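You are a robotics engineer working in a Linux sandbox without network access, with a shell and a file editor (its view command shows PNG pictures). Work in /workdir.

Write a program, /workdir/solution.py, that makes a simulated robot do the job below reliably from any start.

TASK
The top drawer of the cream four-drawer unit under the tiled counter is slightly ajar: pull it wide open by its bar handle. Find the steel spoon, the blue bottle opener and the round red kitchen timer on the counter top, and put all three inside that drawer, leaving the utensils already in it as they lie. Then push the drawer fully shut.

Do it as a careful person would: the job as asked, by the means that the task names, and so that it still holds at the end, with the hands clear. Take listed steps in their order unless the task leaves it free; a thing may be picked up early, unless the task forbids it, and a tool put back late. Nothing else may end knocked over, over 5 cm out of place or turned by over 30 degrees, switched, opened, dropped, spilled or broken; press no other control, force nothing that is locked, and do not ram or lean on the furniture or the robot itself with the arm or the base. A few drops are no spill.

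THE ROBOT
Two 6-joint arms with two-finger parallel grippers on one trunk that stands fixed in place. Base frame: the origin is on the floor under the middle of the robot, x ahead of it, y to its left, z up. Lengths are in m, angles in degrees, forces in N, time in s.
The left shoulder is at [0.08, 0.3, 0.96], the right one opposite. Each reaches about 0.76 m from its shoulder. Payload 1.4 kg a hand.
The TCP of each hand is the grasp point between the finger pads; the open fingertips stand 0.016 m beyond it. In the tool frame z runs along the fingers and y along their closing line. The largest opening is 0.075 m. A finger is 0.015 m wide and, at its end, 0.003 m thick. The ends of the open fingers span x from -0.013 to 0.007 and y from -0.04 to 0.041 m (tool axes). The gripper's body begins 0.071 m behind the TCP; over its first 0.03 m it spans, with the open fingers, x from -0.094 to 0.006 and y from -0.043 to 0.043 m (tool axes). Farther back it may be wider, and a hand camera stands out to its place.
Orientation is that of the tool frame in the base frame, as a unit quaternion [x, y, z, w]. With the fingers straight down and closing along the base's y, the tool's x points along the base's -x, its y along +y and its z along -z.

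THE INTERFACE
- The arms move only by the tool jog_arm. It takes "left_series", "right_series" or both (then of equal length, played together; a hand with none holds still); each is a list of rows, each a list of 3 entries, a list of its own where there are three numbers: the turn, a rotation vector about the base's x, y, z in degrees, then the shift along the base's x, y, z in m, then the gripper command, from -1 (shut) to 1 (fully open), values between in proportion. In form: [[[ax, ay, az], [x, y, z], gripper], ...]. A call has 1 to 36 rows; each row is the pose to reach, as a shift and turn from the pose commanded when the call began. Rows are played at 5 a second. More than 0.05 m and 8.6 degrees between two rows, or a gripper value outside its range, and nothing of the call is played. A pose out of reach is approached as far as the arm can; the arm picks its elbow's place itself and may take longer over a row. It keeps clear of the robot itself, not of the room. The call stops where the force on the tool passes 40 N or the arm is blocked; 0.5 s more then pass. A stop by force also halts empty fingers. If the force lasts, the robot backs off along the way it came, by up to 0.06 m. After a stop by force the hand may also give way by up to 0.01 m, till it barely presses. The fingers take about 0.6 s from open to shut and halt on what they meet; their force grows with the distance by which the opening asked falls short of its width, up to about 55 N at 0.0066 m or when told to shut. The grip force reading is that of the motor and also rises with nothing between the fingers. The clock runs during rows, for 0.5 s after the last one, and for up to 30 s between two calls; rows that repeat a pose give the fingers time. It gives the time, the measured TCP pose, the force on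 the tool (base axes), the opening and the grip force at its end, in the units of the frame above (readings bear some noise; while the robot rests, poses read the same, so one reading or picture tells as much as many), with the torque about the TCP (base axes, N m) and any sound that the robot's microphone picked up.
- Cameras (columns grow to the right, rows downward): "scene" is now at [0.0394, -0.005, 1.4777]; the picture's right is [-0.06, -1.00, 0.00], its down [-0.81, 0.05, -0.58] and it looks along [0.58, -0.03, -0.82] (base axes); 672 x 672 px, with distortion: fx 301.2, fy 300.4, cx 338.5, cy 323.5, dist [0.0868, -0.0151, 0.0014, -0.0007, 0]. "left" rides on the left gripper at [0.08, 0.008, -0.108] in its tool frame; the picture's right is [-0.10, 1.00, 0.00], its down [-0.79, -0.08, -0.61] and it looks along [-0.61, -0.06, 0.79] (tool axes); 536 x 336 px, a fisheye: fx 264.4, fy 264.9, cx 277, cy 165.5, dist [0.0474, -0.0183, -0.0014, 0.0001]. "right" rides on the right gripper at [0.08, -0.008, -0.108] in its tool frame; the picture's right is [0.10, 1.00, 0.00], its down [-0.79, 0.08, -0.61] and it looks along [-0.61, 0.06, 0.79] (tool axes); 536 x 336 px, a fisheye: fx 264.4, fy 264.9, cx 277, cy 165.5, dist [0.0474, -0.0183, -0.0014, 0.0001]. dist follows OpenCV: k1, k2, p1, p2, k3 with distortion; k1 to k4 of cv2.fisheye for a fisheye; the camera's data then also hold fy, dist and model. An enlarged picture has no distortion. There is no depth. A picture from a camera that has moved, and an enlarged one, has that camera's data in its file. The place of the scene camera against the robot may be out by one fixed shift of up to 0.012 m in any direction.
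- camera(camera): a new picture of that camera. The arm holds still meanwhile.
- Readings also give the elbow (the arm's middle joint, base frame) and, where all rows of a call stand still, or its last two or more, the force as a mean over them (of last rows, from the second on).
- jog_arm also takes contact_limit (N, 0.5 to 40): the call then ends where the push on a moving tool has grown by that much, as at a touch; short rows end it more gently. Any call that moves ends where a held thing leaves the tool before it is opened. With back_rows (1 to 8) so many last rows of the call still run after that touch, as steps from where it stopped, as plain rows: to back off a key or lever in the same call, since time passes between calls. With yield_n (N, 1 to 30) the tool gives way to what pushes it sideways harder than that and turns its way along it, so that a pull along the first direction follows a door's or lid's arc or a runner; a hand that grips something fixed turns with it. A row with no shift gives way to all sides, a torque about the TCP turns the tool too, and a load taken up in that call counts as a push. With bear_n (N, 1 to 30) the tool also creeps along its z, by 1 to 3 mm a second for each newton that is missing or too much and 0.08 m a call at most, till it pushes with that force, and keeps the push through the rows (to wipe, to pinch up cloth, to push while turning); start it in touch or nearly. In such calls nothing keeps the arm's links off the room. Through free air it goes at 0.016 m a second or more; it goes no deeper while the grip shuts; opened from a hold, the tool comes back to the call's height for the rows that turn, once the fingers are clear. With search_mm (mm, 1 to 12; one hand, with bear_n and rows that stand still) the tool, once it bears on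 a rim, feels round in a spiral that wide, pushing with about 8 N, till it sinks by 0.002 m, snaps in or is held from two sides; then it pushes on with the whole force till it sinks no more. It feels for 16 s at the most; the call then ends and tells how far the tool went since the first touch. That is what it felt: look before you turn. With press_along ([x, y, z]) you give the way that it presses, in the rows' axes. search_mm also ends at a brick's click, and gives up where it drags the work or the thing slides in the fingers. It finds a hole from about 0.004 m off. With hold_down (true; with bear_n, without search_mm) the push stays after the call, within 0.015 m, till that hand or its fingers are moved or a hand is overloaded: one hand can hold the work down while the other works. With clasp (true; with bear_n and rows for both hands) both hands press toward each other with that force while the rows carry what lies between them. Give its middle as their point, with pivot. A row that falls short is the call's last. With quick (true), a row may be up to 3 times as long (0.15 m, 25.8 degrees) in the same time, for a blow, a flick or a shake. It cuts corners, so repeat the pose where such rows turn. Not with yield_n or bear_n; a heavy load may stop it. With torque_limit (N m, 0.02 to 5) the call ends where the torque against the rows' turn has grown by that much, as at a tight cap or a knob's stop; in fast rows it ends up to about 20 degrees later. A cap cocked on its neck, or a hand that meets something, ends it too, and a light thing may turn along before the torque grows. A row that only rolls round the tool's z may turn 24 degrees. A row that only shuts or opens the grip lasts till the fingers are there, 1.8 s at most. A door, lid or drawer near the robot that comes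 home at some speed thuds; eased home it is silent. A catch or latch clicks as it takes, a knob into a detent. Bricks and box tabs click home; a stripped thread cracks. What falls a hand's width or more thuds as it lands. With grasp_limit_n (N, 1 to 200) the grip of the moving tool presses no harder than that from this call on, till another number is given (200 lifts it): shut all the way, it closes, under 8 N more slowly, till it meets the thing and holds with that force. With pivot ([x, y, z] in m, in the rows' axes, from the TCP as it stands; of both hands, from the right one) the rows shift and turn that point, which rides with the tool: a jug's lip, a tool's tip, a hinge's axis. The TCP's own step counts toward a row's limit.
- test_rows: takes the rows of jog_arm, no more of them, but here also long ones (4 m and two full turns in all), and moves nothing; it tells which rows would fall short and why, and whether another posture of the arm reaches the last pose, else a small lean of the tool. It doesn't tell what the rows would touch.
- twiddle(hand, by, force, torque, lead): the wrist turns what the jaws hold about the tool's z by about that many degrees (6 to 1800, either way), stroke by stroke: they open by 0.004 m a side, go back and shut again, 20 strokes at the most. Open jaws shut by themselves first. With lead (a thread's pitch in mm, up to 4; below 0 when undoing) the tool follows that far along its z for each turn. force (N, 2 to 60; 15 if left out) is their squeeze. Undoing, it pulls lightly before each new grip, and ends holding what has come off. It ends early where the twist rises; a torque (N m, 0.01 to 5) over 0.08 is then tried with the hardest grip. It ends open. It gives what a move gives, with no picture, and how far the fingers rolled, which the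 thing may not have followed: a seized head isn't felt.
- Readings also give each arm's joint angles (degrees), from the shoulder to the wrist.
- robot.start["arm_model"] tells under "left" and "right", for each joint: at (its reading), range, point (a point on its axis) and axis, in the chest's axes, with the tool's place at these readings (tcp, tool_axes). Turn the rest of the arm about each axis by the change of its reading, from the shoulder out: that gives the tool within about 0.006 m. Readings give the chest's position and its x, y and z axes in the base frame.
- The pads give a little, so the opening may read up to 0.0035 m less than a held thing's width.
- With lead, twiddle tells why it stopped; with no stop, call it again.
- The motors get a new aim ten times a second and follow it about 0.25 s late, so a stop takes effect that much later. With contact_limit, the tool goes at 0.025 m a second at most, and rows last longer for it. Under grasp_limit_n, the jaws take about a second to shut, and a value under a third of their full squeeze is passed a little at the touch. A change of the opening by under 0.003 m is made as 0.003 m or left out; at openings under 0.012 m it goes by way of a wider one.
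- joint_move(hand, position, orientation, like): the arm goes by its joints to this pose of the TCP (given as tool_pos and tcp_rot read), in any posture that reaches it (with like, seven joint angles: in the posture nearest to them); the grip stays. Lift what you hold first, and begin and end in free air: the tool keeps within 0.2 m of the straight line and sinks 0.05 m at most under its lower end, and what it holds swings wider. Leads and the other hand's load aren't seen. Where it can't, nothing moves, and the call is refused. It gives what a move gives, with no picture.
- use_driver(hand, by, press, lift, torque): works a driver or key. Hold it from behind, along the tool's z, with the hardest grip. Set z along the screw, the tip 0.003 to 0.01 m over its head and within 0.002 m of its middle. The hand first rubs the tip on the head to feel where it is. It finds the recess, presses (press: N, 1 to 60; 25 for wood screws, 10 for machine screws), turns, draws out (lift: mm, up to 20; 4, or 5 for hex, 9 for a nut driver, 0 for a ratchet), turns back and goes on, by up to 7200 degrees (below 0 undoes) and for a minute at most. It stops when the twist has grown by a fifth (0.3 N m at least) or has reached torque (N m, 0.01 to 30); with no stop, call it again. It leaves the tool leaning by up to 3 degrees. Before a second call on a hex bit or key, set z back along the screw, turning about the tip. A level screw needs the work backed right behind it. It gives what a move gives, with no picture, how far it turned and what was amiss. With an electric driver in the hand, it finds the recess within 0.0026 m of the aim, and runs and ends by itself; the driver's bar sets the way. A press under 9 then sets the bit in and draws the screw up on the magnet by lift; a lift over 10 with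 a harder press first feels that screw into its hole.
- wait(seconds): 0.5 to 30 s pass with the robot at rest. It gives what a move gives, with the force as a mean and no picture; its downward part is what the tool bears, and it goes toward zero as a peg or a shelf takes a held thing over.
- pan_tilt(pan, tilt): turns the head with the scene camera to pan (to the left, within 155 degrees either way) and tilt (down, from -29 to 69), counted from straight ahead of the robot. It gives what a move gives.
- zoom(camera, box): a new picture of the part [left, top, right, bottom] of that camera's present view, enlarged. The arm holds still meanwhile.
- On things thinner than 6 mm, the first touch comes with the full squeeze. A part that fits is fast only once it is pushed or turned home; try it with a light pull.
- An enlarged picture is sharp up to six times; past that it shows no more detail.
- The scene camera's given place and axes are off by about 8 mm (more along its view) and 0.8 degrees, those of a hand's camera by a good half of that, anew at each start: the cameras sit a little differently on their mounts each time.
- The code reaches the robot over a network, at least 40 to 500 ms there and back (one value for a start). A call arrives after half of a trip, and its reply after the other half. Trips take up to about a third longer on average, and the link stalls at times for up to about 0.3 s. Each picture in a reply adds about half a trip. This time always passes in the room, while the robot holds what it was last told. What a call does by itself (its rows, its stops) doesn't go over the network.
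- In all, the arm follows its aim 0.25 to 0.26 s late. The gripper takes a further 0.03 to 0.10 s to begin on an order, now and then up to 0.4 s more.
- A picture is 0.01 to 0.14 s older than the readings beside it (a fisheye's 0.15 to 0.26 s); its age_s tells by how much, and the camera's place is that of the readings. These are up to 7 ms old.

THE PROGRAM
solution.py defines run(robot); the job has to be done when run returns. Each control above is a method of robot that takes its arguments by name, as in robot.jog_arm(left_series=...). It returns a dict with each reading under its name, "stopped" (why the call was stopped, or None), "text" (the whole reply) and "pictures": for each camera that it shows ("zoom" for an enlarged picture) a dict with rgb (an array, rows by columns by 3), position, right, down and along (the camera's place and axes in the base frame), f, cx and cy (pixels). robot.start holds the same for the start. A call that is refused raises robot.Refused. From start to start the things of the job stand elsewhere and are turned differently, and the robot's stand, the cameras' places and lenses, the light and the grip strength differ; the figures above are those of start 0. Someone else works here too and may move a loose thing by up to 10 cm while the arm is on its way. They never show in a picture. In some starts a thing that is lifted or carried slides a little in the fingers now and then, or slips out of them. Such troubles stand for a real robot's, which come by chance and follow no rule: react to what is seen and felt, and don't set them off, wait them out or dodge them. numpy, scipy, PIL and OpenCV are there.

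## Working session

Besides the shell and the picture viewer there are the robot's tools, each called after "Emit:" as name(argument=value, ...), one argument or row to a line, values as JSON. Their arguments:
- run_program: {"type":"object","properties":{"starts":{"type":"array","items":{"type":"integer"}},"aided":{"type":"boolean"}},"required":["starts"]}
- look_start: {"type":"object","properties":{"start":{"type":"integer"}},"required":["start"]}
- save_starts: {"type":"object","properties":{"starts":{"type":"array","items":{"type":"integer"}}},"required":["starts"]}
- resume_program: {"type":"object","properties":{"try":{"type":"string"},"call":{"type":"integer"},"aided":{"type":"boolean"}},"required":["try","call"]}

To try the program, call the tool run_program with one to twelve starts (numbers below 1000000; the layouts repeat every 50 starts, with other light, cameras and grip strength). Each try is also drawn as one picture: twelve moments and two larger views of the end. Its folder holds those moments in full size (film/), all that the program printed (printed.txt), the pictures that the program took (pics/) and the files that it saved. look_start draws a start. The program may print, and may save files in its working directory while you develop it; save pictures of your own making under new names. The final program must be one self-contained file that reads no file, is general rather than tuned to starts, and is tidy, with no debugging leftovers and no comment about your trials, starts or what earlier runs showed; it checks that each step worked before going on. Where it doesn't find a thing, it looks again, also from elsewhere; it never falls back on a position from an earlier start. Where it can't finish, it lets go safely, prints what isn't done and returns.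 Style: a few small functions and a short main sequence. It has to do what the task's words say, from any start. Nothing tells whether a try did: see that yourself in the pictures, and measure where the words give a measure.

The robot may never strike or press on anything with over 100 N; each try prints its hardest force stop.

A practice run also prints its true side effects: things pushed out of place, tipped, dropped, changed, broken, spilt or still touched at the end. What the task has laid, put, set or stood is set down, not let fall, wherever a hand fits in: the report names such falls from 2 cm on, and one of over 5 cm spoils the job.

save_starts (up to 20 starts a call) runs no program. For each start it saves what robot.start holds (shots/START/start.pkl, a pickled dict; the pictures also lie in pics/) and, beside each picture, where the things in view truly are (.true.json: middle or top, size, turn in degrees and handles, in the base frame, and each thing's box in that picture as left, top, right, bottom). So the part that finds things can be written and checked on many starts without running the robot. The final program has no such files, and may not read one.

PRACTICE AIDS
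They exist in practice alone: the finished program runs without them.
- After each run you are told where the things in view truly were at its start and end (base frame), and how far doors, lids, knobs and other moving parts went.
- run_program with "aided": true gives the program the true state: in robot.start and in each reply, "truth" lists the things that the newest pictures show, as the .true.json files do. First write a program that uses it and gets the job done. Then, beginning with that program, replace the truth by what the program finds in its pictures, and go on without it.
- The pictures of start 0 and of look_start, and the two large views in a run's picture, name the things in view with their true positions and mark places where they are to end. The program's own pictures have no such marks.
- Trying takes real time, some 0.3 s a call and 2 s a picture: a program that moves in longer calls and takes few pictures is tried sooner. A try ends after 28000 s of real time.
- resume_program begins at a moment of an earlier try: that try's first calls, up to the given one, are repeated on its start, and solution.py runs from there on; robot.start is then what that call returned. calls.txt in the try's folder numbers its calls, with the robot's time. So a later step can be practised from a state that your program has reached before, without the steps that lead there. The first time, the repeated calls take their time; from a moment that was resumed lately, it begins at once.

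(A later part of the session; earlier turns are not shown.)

```bash
cd /workdir; cat > tab2.py <<'E'
import json,pickle,glob,sys,numpy as np
for s in range(50):
    T={}
    try: d=pickle.load(open(f'shots/{s}/start.pkl','rb'))
    except: continue
    for c in ['scene','left','right']:
        for t in json.load(open(f'shots/{s}/pics/000_{c}.true.json'))['things']: T[t['name']]=t
    t=T['top drawer']; H=np.array(t['handles'][0]); a=np.array(t['axis']); a/=np.linalg.norm(a)
    u=-a; v=np.cross([0,0,1],u); R=np.array([u,v,[0,0,1]]); ang=np.degrees(np.arctan2(u[1],u[0]))
    k=lambda p: np.round((R@(np.array(p)-H))[:2],3).tolist()
    o=f'{s:2d} ang {ang:4.0f} H{H[:2].tolist()} rob {k([0,0,0])} now {t["now"]}'
    for n in ['steel spoon','bottle opener','kitchen timer']:
        if n in T: o+=f" | {n[-5:]} {k(T[n]['centre'])} {(T[n]['yaw']-ang+180)%360-180:.0f}"
    print(o, d['right_tool_pos'][:2], d['left_tool_pos'][:2])
    if s in (2,8):
        for n,t in T.items(): print('     ',n,k(t.get('centre',t.get('top'))),t)
E
python3 tab2.py
```

```text
 0 ang  -45 H[0.687, 0.076] rob [-0.432, -0.54] now 0.05 | spoon [0.155, -0.473] -180 | pener [0.257, -0.252] -84 | timer [0.094, -0.298] -83 [0.2999, -0.246] [0.3962, 0.2996]
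 1 ang  -45 H[0.687, 0.076] rob [-0.432, -0.54] now 0.05 | spoon [0.172, -0.47] 166 | pener [0.126, -0.277] 30 | timer [0.168, -0.18] -90 [0.3023, -0.2456] [0.3974, 0.299]
 2 ang   -0 H[0.582, 0.19] rob [-0.582, -0.19] now 0.05 | spoon [0.13, -0.46] -176 | pener [0.159, -0.299] -19 | timer [0.102, -0.184] -35 [0.3966, -0.3004] [0.3972, 0.2972]
      top drawer [0.245, 0.0] {'name': 'top drawer', 'centre': [0.827, 0.19, 0.772], 'handles': [[0.582, 0.19, 0.789]], 'moves': 'slides', 'axis': [-1.0, 0.0, 0.0], 'now': 0.05, 'shut_open': [0.0, 0.475], 'box': [403, 196, 584, 314]}
      bottle opener [0.159, -0.299] {'name': 'bottle opener', 'centre': [0.741, -0.109, 0.912], 'size': [0.14, 0.041, 0.023], 'yaw': -19.0, 'tilt': 0, 'foot_top_z': [0.9, 0.923], 'handles': [[0.711, -0.099, 0.911]], 'box': [356, 330, 414, 356]}
      top drawer inside [0.311, 0.0] {'name': 'top drawer inside', 'top': [0.893, 0.19, 0.754], 'size': [0.511, 0.486], 'yaw': -90.0}
      steel spoon [0.13, -0.46] {'name': 'steel spoon', 'centre': [0.712, -0.27, 0.908], 'size': [0.17, 0.036, 0.016], 'yaw': -176.0, 'tilt': 0, 'foot_top_z': [0.9, 0.916]}
      kitchen timer [0.102, -0.184] {'name': 'kitchen timer', 'centre': [0.684, 0.006, 0.917], 'size': [0.062, 0.062, 0.034], 'yaw': -35.0, 'tilt': 0, 'foot_top_z': [0.9, 0.934], 'box': [428, 310, 481, 351]}
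      dish cloth [0.183, 0.116] {'name': 'dish cloth', 'centre': [0.765, 0.306, 0.906], 'corners': [[0.883, 0.268, 0.903], [0.864, 0.376, 0.903], [0.646, 0.343, 0.903], [0.665, 0.235, 0.903]], 'top_z': 0.912, 'own_corners': [[0.646, 0.343, 0.903], [0.648, 0.339, 0.91], [0.865, 0.371, 0.909], [0.864, 0.376, 0.903]], 'lies_open': 0.53, 'box': [479, 282, 563, 340]}
      hand towel [-0.48, 0.244] {'name': 'hand towel', 'centre': [0.102, 0.434, 1.116], 'corners': [[0.246, 0.421, 1.223], [0.246, 0.449, 1.196], [-0.04, 0.448, 1.065], [-0.046, 0.418, 1.064]], 'top_z': 1.237, 'own_corners': [[-0.042, 0.416, 0.989], [0.241, 0.421, 0.992], [0.237, 0.449, 0.995], [-0.038, 0.446, 0.999]], 'lies_open': 0.07}
      dial [0.102, -0.184] {'name': 'dial', 'centre': [0.684, 0.006, 0.948], 'moves': 'turns', 'axis': [0.0, 0.0, -1.0], 'pivot': [0.684, 0.006, 0.939], 'now': 0.0, 'shut_open': [0.0, 355.0], 'box': [432, 331, 481, 367]}
 3 ang  -45 H[0.723, 0.041] rob [-0.482, -0.54] now 0.05 | spoon [0.235, -0.436] 105 | pener [0.113, -0.277] -29 | timer [0.243, -0.278] -2 [0.309, -0.2976] [0.3967, 0.2974]
 4 ang  -45 H[0.687, 0.076] rob [-0.432, -0.54] now 0.05 | spoon [0.197, -0.513] 136 | pener [0.235, -0.262] 177 | timer [0.095, -0.197] 124 [0.3001, -0.2449] [0.3981, 0.3014]
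 5 ang  -45 H[0.687, 0.076] rob [-0.432, -0.54] now 0.05 | spoon [0.24, -0.398] -61 | pener [0.194, -0.267] -179 | timer [0.124, -0.186] 47 [0.3003, -0.2455] [0.3937, 0.3027]
 6 ang  -45 H[0.723, 0.041] rob [-0.482, -0.54] now 0.05 | spoon [0.176, -0.429] -9 | pener [0.223, -0.286] 45 | timer [0.096, -0.298] 17 [0.3061, -0.2976] [0.3975, 0.298]
 7 ang  -45 H[0.617, 0.006] rob [-0.432, -0.441] now 0.05 | spoon [0.228, -0.491] 157 | pener [0.235, -0.293] -137 [0.2974, -0.2464] [0.3978, 0.3027]
 8 ang  -45 H[0.617, 0.006] rob [-0.432, -0.441] now 0.05 | spoon [0.242, -0.396] -88 | pener [0.227, -0.228] -16 | timer [0.101, -0.272] -77 [0.2986, -0.245] [0.3968, 0.3004]
      top drawer [0.245, 0.0] {'name': 'top drawer', 'centre': [0.79, -0.167, 0.772], 'handles': [[0.617, 0.006, 0.789]], 'moves': 'slides', 'axis': [-0.71, 0.71, 0.0], 'now': 0.05, 'shut_open': [0.0, 0.475], 'box': [256, 167, 466, 347]}
      bottle opener [0.227, -0.228] {'name': 'bottle opener', 'centre': [0.616, -0.316, 0.912], 'size': [0.14, 0.041, 0.023], 'yaw': -61.0, 'tilt': 0, 'foot_top_z': [0.9, 0.923], 'handles': [[0.601, -0.288, 0.911]], 'box': [187, 349, 196, 354]}
      steel spoon [0.242, -0.396] {'name': 'steel spoon', 'centre': [0.508, -0.445, 0.908], 'size': [0.17, 0.036, 0.016], 'yaw': -133.0, 'tilt': 0, 'foot_top_z': [0.9, 0.916], 'box': [45, 282, 175, 336]}
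      kitchen timer [0.101, -0.272] {'name': 'kitchen timer', 'centre': [0.496, -0.258, 0.917], 'size': [0.062, 0.062, 0.034], 'yaw': -122.0, 'tilt': 0, 'foot_top_z': [0.9, 0.934]}
      dial [0.101, -0.272] {'name': 'dial', 'centre': [0.496, -0.258, 0.948], 'moves': 'turns', 'axis': [0.0, 0.0, -1.0], 'pivot': [0.496, -0.258, 0.939], 'now': 0.0, 'shut_open': [0.0, 355.0]}
      hand towel [-0.48, 0.244] {'name': 'hand towel', 'centre': [0.45, 0.518, 1.116], 'corners': [[0.542, 0.407, 1.223], [0.562, 0.426, 1.196], [0.359, 0.628, 1.065], [0.333, 0.611, 1.064]], 'top_z': 1.237, 'own_corners': [[0.335, 0.607, 0.989], [0.539, 0.411, 0.992], [0.556, 0.433, 0.995], [0.359, 0.625, 0.999]], 'lies_open': 0.07}
      measuring cup [0.281, -0.161] {'name': 'measuring cup', 'centre': [0.702, -0.306, 0.78], 'size': [0.165, 0.078, 0.052], 'yaw': -45.0, 'tilt': 0, 'foot_top_z': [0.754, 0.806], 'handles': [[0.737, -0.341, 0.804]]}
      left cupboard door [0.097, -0.531] {'name': 'left cupboard door', 'centre': [0.31, -0.438, 0.506], 'handles': [[0.144, -0.538, 0.739]], 'moves': 'turns', 'axis': [0.0, 0.0, -1.0], 'pivot': [0.462, -0.273, 0.505], 'now': 0.0, 'shut_open': [0.0, 108.0], 'box': [-29, -101, 265, 249]}
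      piece of avocado [0.383, -0.278] {'name': 'piece of avocado', 'centre': [0.691, -0.461, 0.915], 'size': [0.048, 0.035, 0.018], 'yaw': -115.0, 'tilt': 0, 'foot_top_z': [0.906, 0.924], 'box': [140, 351, 168, 366]}
 9 ang  -45 H[0.687, 0.076] rob [-0.432, -0.54] now 0.05 | pener [0.245, -0.25] -81 | timer [0.11, -0.23] -100 [0.2997, -0.2455] [0.3998, 0.3032]
10 ang  -45 H[0.758, 0.147] rob [-0.432, -0.64] now 0.05 | spoon [0.185, -0.531] -88 | pener [0.092, -0.313] -67 | timer [0.252, -0.181] -105 [0.2997, -0.2456] [0.3974, 0.3016]
11 ang  -45 H[0.617, 0.006] rob [-0.432, -0.441] now 0.05 | spoon [0.166, -0.452] 41 | pener [0.172, -0.251] 175 | timer [0.168, -0.18] -90 [0.2996, -0.2443] [0.3972, 0.2995]
12 ang  -45 H[0.687, 0.076] rob [-0.432, -0.54] now 0.05 | spoon [0.26, -0.464] 22 | pener [0.11, -0.322] 177 | timer [0.097, -0.199] 36 [0.2988, -0.2463] [0.3935, 0.2996]
13 ang  -45 H[0.687, 0.006] rob [-0.482, -0.49] now 0.05 | spoon [0.138, -0.504] 31 | pener [0.231, -0.361] -9 | timer [0.081, -0.237] -141 [0.3056, -0.2992] [0.3971, 0.3028]
14 ang  -45 H[0.687, 0.076] rob [-0.432, -0.54] now 0.05 | spoon [0.189, -0.507] 178 | pener [0.242, -0.294] -46 | timer [0.112, -0.199] 146 [0.2994, -0.2456] [0.3935, 0.3034]
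15 ang  -45 H[0.723, 0.112] rob [-0.432, -0.59] now 0.05 | spoon [0.281, -0.407] -87 | pener [0.1, -0.296] -24 | timer [0.208, -0.185] 113 [0.3002, -0.2455] [0.3975, 0.2979]
16 ang  -45 H[0.617, -0.065] rob [-0.482, -0.39] now 0.05 | spoon [0.191, -0.505] -58 | pener [0.216, -0.288] 156 | timer [0.084, -0.238] 36 [0.3027, -0.2999] [0.3975, 0.2987]
17 ang  -45 H[0.723, 0.041] rob [-0.482, -0.54] now 0.05 | spoon [0.215, -0.511] 131 | pener [0.19, -0.272] 179 | timer [0.132, -0.194] 97 [0.3068, -0.3004] [0.3981, 0.2999]
18 ang  -45 H[0.652, 0.041] rob [-0.432, -0.49] now 0.05 | spoon [0.177, -0.418] 0 | pener [0.226, -0.298] -169 | timer [0.102, -0.219] 86 [0.2999, -0.2459] [0.3982, 0.2967]
19 ang  -45 H[0.723, 0.041] rob [-0.482, -0.54] now 0.05 | spoon [0.204, -0.512] 100 | pener [0.12, -0.343] -2 | timer [0.1, -0.192] 163 [0.3056, -0.3022] [0.3965, 0.2975]
20 ang  -45 H[0.546, -0.065] rob [-0.432, -0.34] now 0.05 | spoon [0.133, -0.484] -60 | timer [0.263, -0.212] 15 [0.2998, -0.2443] [0.3966, 0.2995]
21 ang  -45 H[0.617, 0.006] rob [-0.432, -0.441] now 0.05 | spoon [0.17, -0.457] 59 | pener [0.1, -0.31] -3 | timer [0.243, -0.194] 111 [0.3009, -0.244] [0.398, 0.298]
22 ang  -45 H[0.687, 0.006] rob [-0.482, -0.49] now 0.05 | spoon [0.146, -0.366] 7 | pener [0.211, -0.224] -77 | timer [0.086, -0.284] 112 [0.3061, -0.2979] [0.3992, 0.3014]
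23 ang  -45 H[0.687, 0.076] rob [-0.432, -0.54] now 0.05 | spoon [0.182, -0.51] 64 | pener [0.105, -0.33] -7 | timer [0.168, -0.18] -90 [0.3003, -0.2463] [0.3976, 0.3003]
24 ang  -45 H[0.723, 0.041] rob [-0.482, -0.54] now 0.05 | spoon [0.211, -0.531] 130 | pener [0.137, -0.311] -14 | timer [0.099, -0.225] 97 [0.3076, -0.2979] [0.399, 0.3033]
25 ang  -45 H[0.723, 0.041] rob [-0.482, -0.54] now 0.05 | spoon [0.199, -0.482] 9 | pener [0.188, -0.29] -90 | timer [0.119, -0.276] -6 [0.3057, -0.2983] [0.3984, 0.3]
26 ang  -45 H[0.723, 0.112] rob [-0.432, -0.59] now 0.05 | spoon [0.192, -0.535] -82 | pener [0.146, -0.327] -1 | timer [0.122, -0.204] -180 [0.2985, -0.2459] [0.3967, 0.2975]
27 ang  -45 H[0.617, 0.006] rob [-0.432, -0.441] now 0.05 | spoon [0.224, -0.521] 177 | pener [0.105, -0.312] -180 | timer [0.083, -0.187] -166 [0.2981, -0.2439] [0.3977, 0.2979]
28 ang  -45 H[0.617, 0.006] rob [-0.432, -0.441] now 0.05 | spoon [0.167, -0.451] 75 | pener [0.095, -0.215] -93 | timer [0.24, -0.203] 99 [0.2984, -0.2463] [0.3968, 0.2994]
29 ang  -45 H[0.652, 0.041] rob [-0.432, -0.49] now 0.05 | spoon [0.191, -0.492] 111 | pener [0.207, -0.165] 64 | timer [0.08, -0.211] 18 [0.301, -0.2458] [0.3966, 0.2994]
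30 ang  -45 H[0.723, 0.112] rob [-0.432, -0.59] now 0.05 | spoon [0.183, -0.45] -102 | pener [0.22, -0.285] -29 | timer [0.086, -0.243] 36 [0.3003, -0.2459] [0.3976, 0.2988]
31 ang  -45 H[0.687, 0.076] rob [-0.432, -0.54] now 0.05 | spoon [0.218, -0.426] -3 | pener [0.175, -0.342] -163 | timer [0.082, -0.192] -104 [0.3008, -0.2455] [0.3966, 0.3007]
32 ang   -0 H[0.582, 0.19] rob [-0.582, -0.19] now 0.05 | spoon [0.164, -0.529] -179 | pener [0.115, -0.307] 28 | timer [0.096, -0.188] 38 [0.3966, -0.3029] [0.3963, 0.2967]
33 ang  -45 H[0.617, 0.006] rob [-0.432, -0.441] now 0.05 | spoon [0.267, -0.383] -105 | pener [0.111, -0.299] -38 | timer [0.261, -0.186] 167 [0.2994, -0.2444] [0.3975, 0.3]
34 ang  -45 H[0.617, 0.006] rob [-0.432, -0.441] now 0.05 | spoon [0.257, -0.339] -80 | pener [0.14, -0.335] 132 | timer [0.168, -0.18] -90 [0.3001, -0.2455] [0.3978, 0.2995]
35 ang  -45 H[0.617, 0.006] rob [-0.432, -0.441] now 0.05 | spoon [0.177, -0.535] 26 | pener [0.25, -0.375] -54 | timer [0.257, -0.206] -175 [0.3, -0.2446] [0.3972, 0.2973]
36 ang  -45 H[0.617, -0.136] rob [-0.532, -0.34] now 0.05 | spoon [0.107, -0.498] -139 | pener [0.264, -0.209] 80 | timer [0.102, -0.206] 87 [0.3933, -0.3005] [0.3069, 0.3]
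37 ang   -0 H[0.582, 0.19] rob [-0.582, -0.19] now 0.05 | spoon [0.155, -0.521] -173 | pener [0.215, -0.22] 76 | timer [0.093, -0.299] -132 [0.3982, -0.2979] [0.3989, 0.3005]
```

```bash
cd /workdir; cat > tab3.py <<'E'
import json,pickle,glob,sys,numpy as np
for s in range(50):
    T={}
    try: d=pickle.load(open(f'shots/{s}/start.pkl','rb'))
    except: continue
    for c in ['scene','left','right']:
        for t in json.load(open(f'shots/{s}/pics/000_{c}.true.json'))['things']: T[t['name']]=t
    t=T['top drawer']; H=np.array(t['handles'][0]); a=np.array(t['axis']); a/=np.linalg.norm(a)
    dl=lambda p: np.hypot(p[0]-.06,p[1]-.3)-.02
    dr=lambda p: np.hypot(p[0]-.06,p[1]+.3)-.02
    o=f'{s:2d} handle L {dl(H):.2f} R {dr(H):.2f} open.3: L {dl(H+.3*a):.2f} R {dr(H+.3*a):.2f} full L {dl(H+.425*a):.2f}'
    for n in ['steel spoon','bottle opener','kitchen timer']:
        if n in T:
            c=T[n]['centre']; az=np.degrees(np.arctan2(c[1]+.3,c[0]-.06))
            o+=f" | {n[-5:]} R {dr(c):.3f} L {dl(c):.2f} rel {(T[n]['yaw']-az+180)%360-180:4.0f}"
    print(o)
E
python3 tab3.py
cat > solution.py <<'E'
import numpy as np
def run(robot):
    r=robot.pan_tilt(pan=0,tilt=69); print(r['text'], r['pictures'].keys())
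    robot.camera(camera='scene')
    robot.pan_tilt(pan=60,tilt=60)
    robot.camera(camera='scene')
    robot.pan_tilt(pan=-70,tilt=60)
    robot.camera(camera='scene')
    robot.pan_tilt(pan=0,tilt=42)
    r=robot.camera(camera='scene'); print(r['text'])
    r=robot.zoom(camera='scene',box=[280,300,500,520]); print(r['text']); print({k:(v if k!='rgb' else v.shape) for k,v in r['pictures']['zoom'].items()})
    r=robot.zoom(camera='scene',box=[290,290,402,402])
    r=robot.zoom(camera='scene',box=[380,280,492,392])
    r=robot.zoom(camera='scene',box=[190,350,330,490])
    r=robot.zoom(camera='left',box=[150,80,400,250]); print({k:(v if k!='rgb' else v.shape) for k,v in r['pictures']['zoom'].items()})
    r=robot.test_rows(right_series=[[[0,0,0],[0.05,0,0.05],1],[[0,0,0],[0.1,0,0.05],1],[[0,0,0],[0.2,0,0.05],1],[[0,-45,0],[0.3,0,0.05],1]]); print(r)
    r=robot.jog_arm(right_series=[[[0,0,0],[0,0,0.04],1],[[0,0,0],[0,0,0.08],1]]); print(r['text'], r['pictures'].keys(), r.keys())
E
```

```text
 0 handle L 0.65 R 0.71 open.3: L 0.40 R 0.70 full L 0.32 | spoon R 0.388 L 0.76 rel  145 | pener R 0.610 L 0.84 rel -130 | timer R 0.473 L 0.68 rel -140
 1 handle L 0.65 R 0.71 open.3: L 0.40 R 0.70 full L 0.32 | spoon R 0.403 L 0.78 rel  132 | pener R 0.508 L 0.71 rel  -25 | timer R 0.613 L 0.76 rel -147
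 2 handle L 0.51 R 0.70 open.3: L 0.23 R 0.52 full L 0.13 | spoon R 0.633 L 0.85 rel -179 | pener R 0.687 L 0.77 rel  -35 | timer R 0.675 L 0.67 rel  -61
 3 handle L 0.69 R 0.73 open.3: L 0.43 R 0.69 full L 0.34 | spoon R 0.518 L 0.88 rel   74 | pener R 0.531 L 0.75 rel  -81 | timer R 0.619 L 0.87 rel  -45
 4 handle L 0.65 R 0.71 open.3: L 0.40 R 0.70 full L 0.32 | spoon R 0.403 L 0.81 rel  108 | pener R 0.589 L 0.82 rel  130 | timer R 0.560 L 0.68 rel   62
 5 handle L 0.65 R 0.71 open.3: L 0.40 R 0.70 full L 0.32 | spoon R 0.500 L 0.83 rel  -98 | pener R 0.558 L 0.78 rel  131 | timer R 0.584 L 0.71 rel  -13
 6 handle L 0.69 R 0.73 open.3: L 0.43 R 0.69 full L 0.34 | spoon R 0.472 L 0.82 rel  -44 | pener R 0.598 L 0.85 rel    2 | timer R 0.504 L 0.73 rel  -35
 7 handle L 0.61 R 0.62 open.3: L 0.33 R 0.60 full L 0.24 | spoon R 0.403 L 0.86 rel  141 | pener R 0.500 L 0.82 rel -175
 8 handle L 0.61 R 0.62 open.3: L 0.33 R 0.60 full L 0.24 | spoon R 0.451 L 0.85 rel -115 | pener R 0.536 L 0.81 rel  -59 | timer R 0.418 L 0.69 rel -128
 9 handle L 0.65 R 0.71 open.3: L 0.40 R 0.70 full L 0.32 | pener R 0.605 L 0.83 rel -128 | timer R 0.539 L 0.69 rel -159
10 handle L 0.69 R 0.81 open.3: L 0.47 R 0.80 full L 0.40 | spoon R 0.437 L 0.78 rel -126 | pener R 0.545 L 0.68 rel -129 | timer R 0.741 L 0.86 rel -161
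11 handle L 0.61 R 0.62 open.3: L 0.33 R 0.60 full L 0.24 | spoon R 0.358 L 0.79 rel   16 | pener R 0.481 L 0.76 rel  129 | timer R 0.531 L 0.75 rel -141
12 handle L 0.65 R 0.71 open.3: L 0.40 R 0.70 full L 0.32 | spoon R 0.482 L 0.86 rel   -7 | pener R 0.462 L 0.69 rel  124 | timer R 0.560 L 0.68 rel  -26
13 handle L 0.67 R 0.68 open.3: L 0.40 R 0.64 full L 0.31 | spoon R 0.377 L 0.81 rel    8 | pener R 0.527 L 0.87 rel  -42 | timer R 0.503 L 0.71 rel  165
14 handle L 0.65 R 0.71 open.3: L 0.40 R 0.70 full L 0.32 | spoon R 0.398 L 0.80 rel  149 | pener R 0.570 L 0.82 rel  -91 | timer R 0.566 L 0.70 rel   86
15 handle L 0.67 R 0.76 open.3: L 0.43 R 0.75 full L 0.36 | spoon R 0.559 L 0.87 rel -125 | pener R 0.520 L 0.68 rel  -83 | timer R 0.672 L 0.80 rel   57
16 handle L 0.65 R 0.58 open.3: L 0.36 R 0.54 full L 0.24 | spoon R 0.402 L 0.90 rel  -66 | pener R 0.500 L 0.86 rel  124 | timer R 0.428 L 0.72 rel  -10
17 handle L 0.69 R 0.73 open.3: L 0.43 R 0.69 full L 0.34 | spoon R 0.465 L 0.88 rel  107 | pener R 0.585 L 0.82 rel  133 | timer R 0.609 L 0.77 rel   42
18 handle L 0.63 R 0.66 open.3: L 0.36 R 0.65 full L 0.27 | spoon R 0.410 L 0.78 rel  -34 | pener R 0.522 L 0.81 rel  149 | timer R 0.502 L 0.68 rel   28
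19 handle L 0.69 R 0.73 open.3: L 0.43 R 0.69 full L 0.34 | spoon R 0.455 L 0.87 rel   75 | pener R 0.485 L 0.75 rel  -49 | timer R 0.593 L 0.74 rel  105
20 handle L 0.59 R 0.52 open.3: L 0.29 R 0.50 full L 0.18 | spoon R 0.292 L 0.82 rel  -65 | timer R 0.512 L 0.85 rel  -19
21 handle L 0.61 R 0.62 open.3: L 0.33 R 0.60 full L 0.24 | spoon R 0.360 L 0.80 rel   35 | pener R 0.388 L 0.69 rel  -50 | timer R 0.571 L 0.82 rel   66
22 handle L 0.67 R 0.68 open.3: L 0.40 R 0.64 full L 0.31 | spoon R 0.455 L 0.79 rel  -31 | pener R 0.598 L 0.84 rel -122 | timer R 0.469 L 0.72 rel   62
23 handle L 0.65 R 0.71 open.3: L 0.40 R 0.70 full L 0.32 | spoon R 0.391 L 0.80 rel   35 | pener R 0.453 L 0.69 rel  -60 | timer R 0.613 L 0.76 rel -147
24 handle L 0.69 R 0.73 open.3: L 0.43 R 0.69 full L 0.34 | spoon R 0.454 L 0.88 rel  108 | pener R 0.521 L 0.77 rel  -62 | timer R 0.565 L 0.73 rel   41
25 handle L 0.69 R 0.73 open.3: L 0.43 R 0.69 full L 0.34 | spoon R 0.464 L 0.85 rel  -19 | pener R 0.571 L 0.82 rel -135 | timer R 0.535 L 0.75 rel  -57
26 handle L 0.67 R 0.76 open.3: L 0.43 R 0.75 full L 0.36 | spoon R 0.413 L 0.80 rel -113 | pener R 0.521 L 0.73 rel  -54 | timer R 0.612 L 0.72 rel  118
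27 handle L 0.61 R 0.62 open.3: L 0.33 R 0.60 full L 0.24 | spoon R 0.391 L 0.87 rel  164 | pener R 0.391 L 0.70 rel  133 | timer R 0.477 L 0.67 rel  136
28 handle L 0.61 R 0.62 open.3: L 0.33 R 0.60 full L 0.24 | spoon R 0.359 L 0.79 rel   50 | pener R 0.460 L 0.68 rel -148 | timer R 0.563 L 0.82 rel   55
29 handle L 0.63 R 0.66 open.3: L 0.36 R 0.65 full L 0.27 | spoon R 0.385 L 0.81 rel   87 | pener R 0.607 L 0.79 rel   12 | timer R 0.497 L 0.66 rel  -42
30 handle L 0.67 R 0.76 open.3: L 0.43 R 0.75 full L 0.36 | spoon R 0.455 L 0.77 rel -143 | pener R 0.599 L 0.80 rel  -79 | timer R 0.561 L 0.67 rel  -27
31 handle L 0.65 R 0.71 open.3: L 0.40 R 0.70 full L 0.32 | spoon R 0.466 L 0.81 rel  -39 | pener R 0.489 L 0.76 rel  151 | timer R 0.558 L 0.67 rel -167
32 handle L 0.51 R 0.70 open.3: L 0.23 R 0.52 full L 0.13 | spoon R 0.667 L 0.92 rel -176 | pener R 0.643 L 0.74 rel   12 | timer R 0.668 L 0.67 rel   12
33 handle L 0.61 R 0.62 open.3: L 0.33 R 0.60 full L 0.24 | spoon R 0.479 L 0.87 rel -132 | pener R 0.404 L 0.70 rel  -85 | timer R 0.590 L 0.84 rel  123
34 handle L 0.61 R 0.62 open.3: L 0.33 R 0.60 full L 0.24 | spoon R 0.492 L 0.85 rel -112 | pener R 0.400 L 0.74 rel   91 | timer R 0.531 L 0.75 rel -141
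35 handle L 0.61 R 0.62 open.3: L 0.33 R 0.60 full L 0.24 | spoon R 0.342 L 0.83 rel   14 | pener R 0.468 L 0.85 rel  -83 | timer R 0.573 L 0.84 rel  142
36 handle L 0.69 R 0.56 open.3: L 0.39 R 0.49 full L 0.27 | spoon R 0.366 L 0.89 rel -141 | pener R 0.600 L 0.95 rel   51 | timer R 0.466 L 0.79 rel   48
37 handle L 0.51 R 0.70 open.3: L 0.23 R 0.52 full L 0.13 | spoon R 0.658 L 0.91 rel -170 | pener R 0.765 L 0.79 rel   56 | timer R 0.624 L 0.72 rel -149
```

Emit:
run_program(
  starts=[2],
)

```text
start 2: the program ran to its end; ended at 14 s after 15 calls; force stops 0; side effects: none; picture: runs/004_start2/film.png
truly, at the start (base frame, m): top drawer middle [0.827, 0.19, 0.772], slid to 0.05 (shut 0.0, open 0.475); bottle opener middle [0.741, -0.109, 0.912], turned -19.0 degrees; top drawer inside top [0.893, 0.19, 0.754], turned -90.0 degrees; steel spoon middle [0.712, -0.27, 0.908], turned -176.0 degrees; kitchen timer middle [0.684, 0.006, 0.917], turned -35.0 degrees; dish cloth middle [0.765, 0.306, 0.906], its own corners [[0.646, 0.343, 0.903], [0.648, 0.339, 0.91], [0.865, 0.371, 0.909], [0.864, 0.376, 0.903]], 53% lying open; hand towel middle [0.102, 0.434, 1.116], its own corners [[-0.042, 0.416, 0.989], [0.241, 0.421, 0.992], [0.237, 0.449, 0.995], [-0.038, 0.446, 0.999]], 7% lying open; dial middle [0.684, 0.006, 0.948], turned to 0.0 degrees (shut 0.0, open 355.0)
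truly, at the end (base frame, m): top drawer middle [0.827, 0.19, 0.772], slid to 0.05 (shut 0.0, open 0.475); bottle opener middle [0.741, -0.109, 0.912], turned -19.0 degrees; steel spoon middle [0.712, -0.27, 0.908], turned -176.0 degrees; kitchen timer middle [0.684, 0.006, 0.917], turned -35.0 degrees; dish cloth middle [0.765, 0.306, 0.906], its own corners [[0.646, 0.343, 0.903], [0.648, 0.339, 0.91], [0.865, 0.371, 0.909], [0.864, 0.376, 0.903]], 53% lying open; hand towel middle [0.102, 0.434, 1.116], its own corners [[-0.042, 0.416, 0.989], [0.241, 0.421, 0.992], [0.237, 0.449, 0.995], [-0.038, 0.446, 0.999]], 7% lying open; dial middle [0.684, 0.006, 0.948], turned to 0.0 degrees (shut 0.0, open 355.0)
truly, parts that move: top drawer slides from 0 (shut) to 475 (open) mm: 50 at the start, 50 to 50 on the way, 50 at the end; dial turns from 0 (shut) to 355 (open) degrees: 0 at the start, 0 to 0 on the way, 0 at the end
joint angles: [-0.3, 26.7, 0.0, 93.4, 60.0, 89.6, -0.3]
right_elbow: [0.1991, -0.3009, 1.196]
chest position: [-0.0, -0.0003, 0.96]
chest axes: [[1.0, 0.0, 0.0], [0.0, 1.0, 0.0], [0.0, 0.0, 1.0]]
head pan, tilt: [0.1, 68.7] dict_keys([])
taken
3.12 times; it has an f, cx and cy of its own
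{'position': array([0.0543, 0.    , 1.4983]), 'right': array([ 5.e-04, -1.e+00,  0.e+00]), 'down': array([-6.694e-01, -4.000e-04, -7.429e-01]), 'along': array([ 7.429e-01,  4.000e-04, -6.694e-01]), 'f': 857.3, 'cx': 181.4, 'cy': 78.1, 'age_s': 0.026, 'rgb': (672, 672, 3)}
{'position': array([0.3171, 0.3063, 0.9928]), 'right': array([ 0.1091,  0.994 , -0.0077]), 'down': array([ 0.7848, -0.0815,  0.6144]), 'along': array([ 0.6101, -0.0731, -0.789 ]), 'f': 511.8, 'cx': 272.7, 'cy': 268.9, 'age_s': 0.232, 'rgb': (536, 536, 3)}
{'stopped': None, 'text': 'right hand would fall short: row 2, 3, 4 (row 2: joint 4 at its end (1 is at the shoulder); short by 0.006 m and 0.0 degrees; another posture of the arm reaches the last pose)', 'right hand would fall short': 'row 2, 3, 4 (row 2: joint 4 at its end (1 is at the shoulder); short by 0.006 m and 0.0 degrees; another posture of the arm reaches the last pose)', 'pictures': {}}
clock: 13.4
left_tool_pos: [0.3972, 0.297, 0.885]
left_tcp_rot: [0.005, 1.0, -0.004, 0.001]
left_contact_force: [0.2, -0.1, -0.2]
left_wrist_torque: [0.01, 0.03, -0.01]
left_width: 0.075
left_finger_force: 0.1
left_joint angles: [0.3, 26.7, 0.0, 93.2, 60.0, 89.5, -0.3]
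left_elbow: [0.199, 0.2989, 1.1959]
right_tool_pos: [0.3942, -0.3017, 0.9603]
right_tcp_rot: [0.001, 1.0, 0.003, -0.009]
right_contact_force: [-5.2, -0.5, -3.8]
right_wrist_torque: [-0.02, -0.04, -0.04]
right_width: 0.075
right_finger_force: 0.0
right_joint angles: [-0.4, 24.6, 0.0, 79.2, 77.2, 89.6, -0.3]
right_elbow: [0.1898, -0.3009, 1.2002]
right joints allow a turn about the tool's z of: [120.0, -120.0]
chest position: [-0.0, -0.0003, 0.96]
chest axes: [[1.0, 0.0, 0.0], [0.0, 1.0, 0.0], [0.0, 0.0, 1.0]]
head pan, tilt: [0.0, 42.0] dict_keys([]) dict_keys(['stopped', 'text', 'clock', 'left_tool_pos', 'left_tcp_rot', 'left_contact_force', 'left_wrist_torque', 'left_width', 'left_finger_force', 'left_joint angles', 'left_elbow', 'right_tool_pos', 'right_tcp_rot', 'right_contact_force', 'right_wrist_torque', 'right_width', 'right_finger_force', 'right_joint angles', 'right_elbow', "right joints allow a turn about the tool's z of", 'chest position', 'chest axes', 'head pan, tilt', 'pictures'])
```

```bash
cd /workdir; ls runs/004_start2 runs/004_start2/pics; cat runs/004_start2/calls.txt; cat > mont.py <<'E'
import sys
from PIL import Image, ImageDraw
def mont(files,out,cols=3,size=None):
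    ims=[Image.open(f).convert('RGB') for f in files]
    if size: ims=[m.resize((size,int(m.height*size/m.width))) for m in ims]
    w=max(m.width for m in ims); h=max(m.height for m in ims)
    rows=(len(ims)+cols-1)//cols
    W=Image.new('RGB',(w*cols,h*rows))
    for i,m in enumerate(ims):
        W.paste(m,(w*(i%cols),h*(i//cols))); ImageDraw.Draw(W).text((w*(i%cols)+3,h*(i//cols)+3),'/'.join(files[i].split('/')[-3:]).replace('/pics',''),fill=(255,255,0))
    W.save(out)
if __name__=='__main__':
    mont(sys.argv[3:],'pics/mont.png',int(sys.argv[1]),int(sys.argv[2]) or None)
E
python3 mont.py 3 0 $(ls runs/004_start2/pics/*.png | grep -v 000_)
```

```text
runs/004_start2:
calls.txt
film
film.png
pics
printed.txt
solution.py

runs/004_start2/pics:
000_left.json
000_left.png
000_right.json
000_right.png
000_scene.json
000_scene.png
002_scene.json
002_scene.png
004_scene.json
004_scene.png
006_scene.json
006_scene.png
008_scene.json
008_scene.png
009_zoom.json
009_zoom.png
010_zoom.json
010_zoom.png
011_zoom.json
011_zoom.png
012_zoom.json
012_zoom.png
013_zoom.json
013_zoom.png
1 1.3 s pan_tilt
2 1.6 s camera
3 3.7 s pan_tilt
4 4.0 s camera
5 6.9 s pan_tilt
6 7.2 s camera
7 9.4 s pan_tilt
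8 9.7 s camera
9 10.1 s zoom
10 10.6 s zoom
11 11.0 s zoom
12 11.4 s zoom
13 11.8 s zoom
14 12.2 s test_rows
15 13.4 s jog_arm
```

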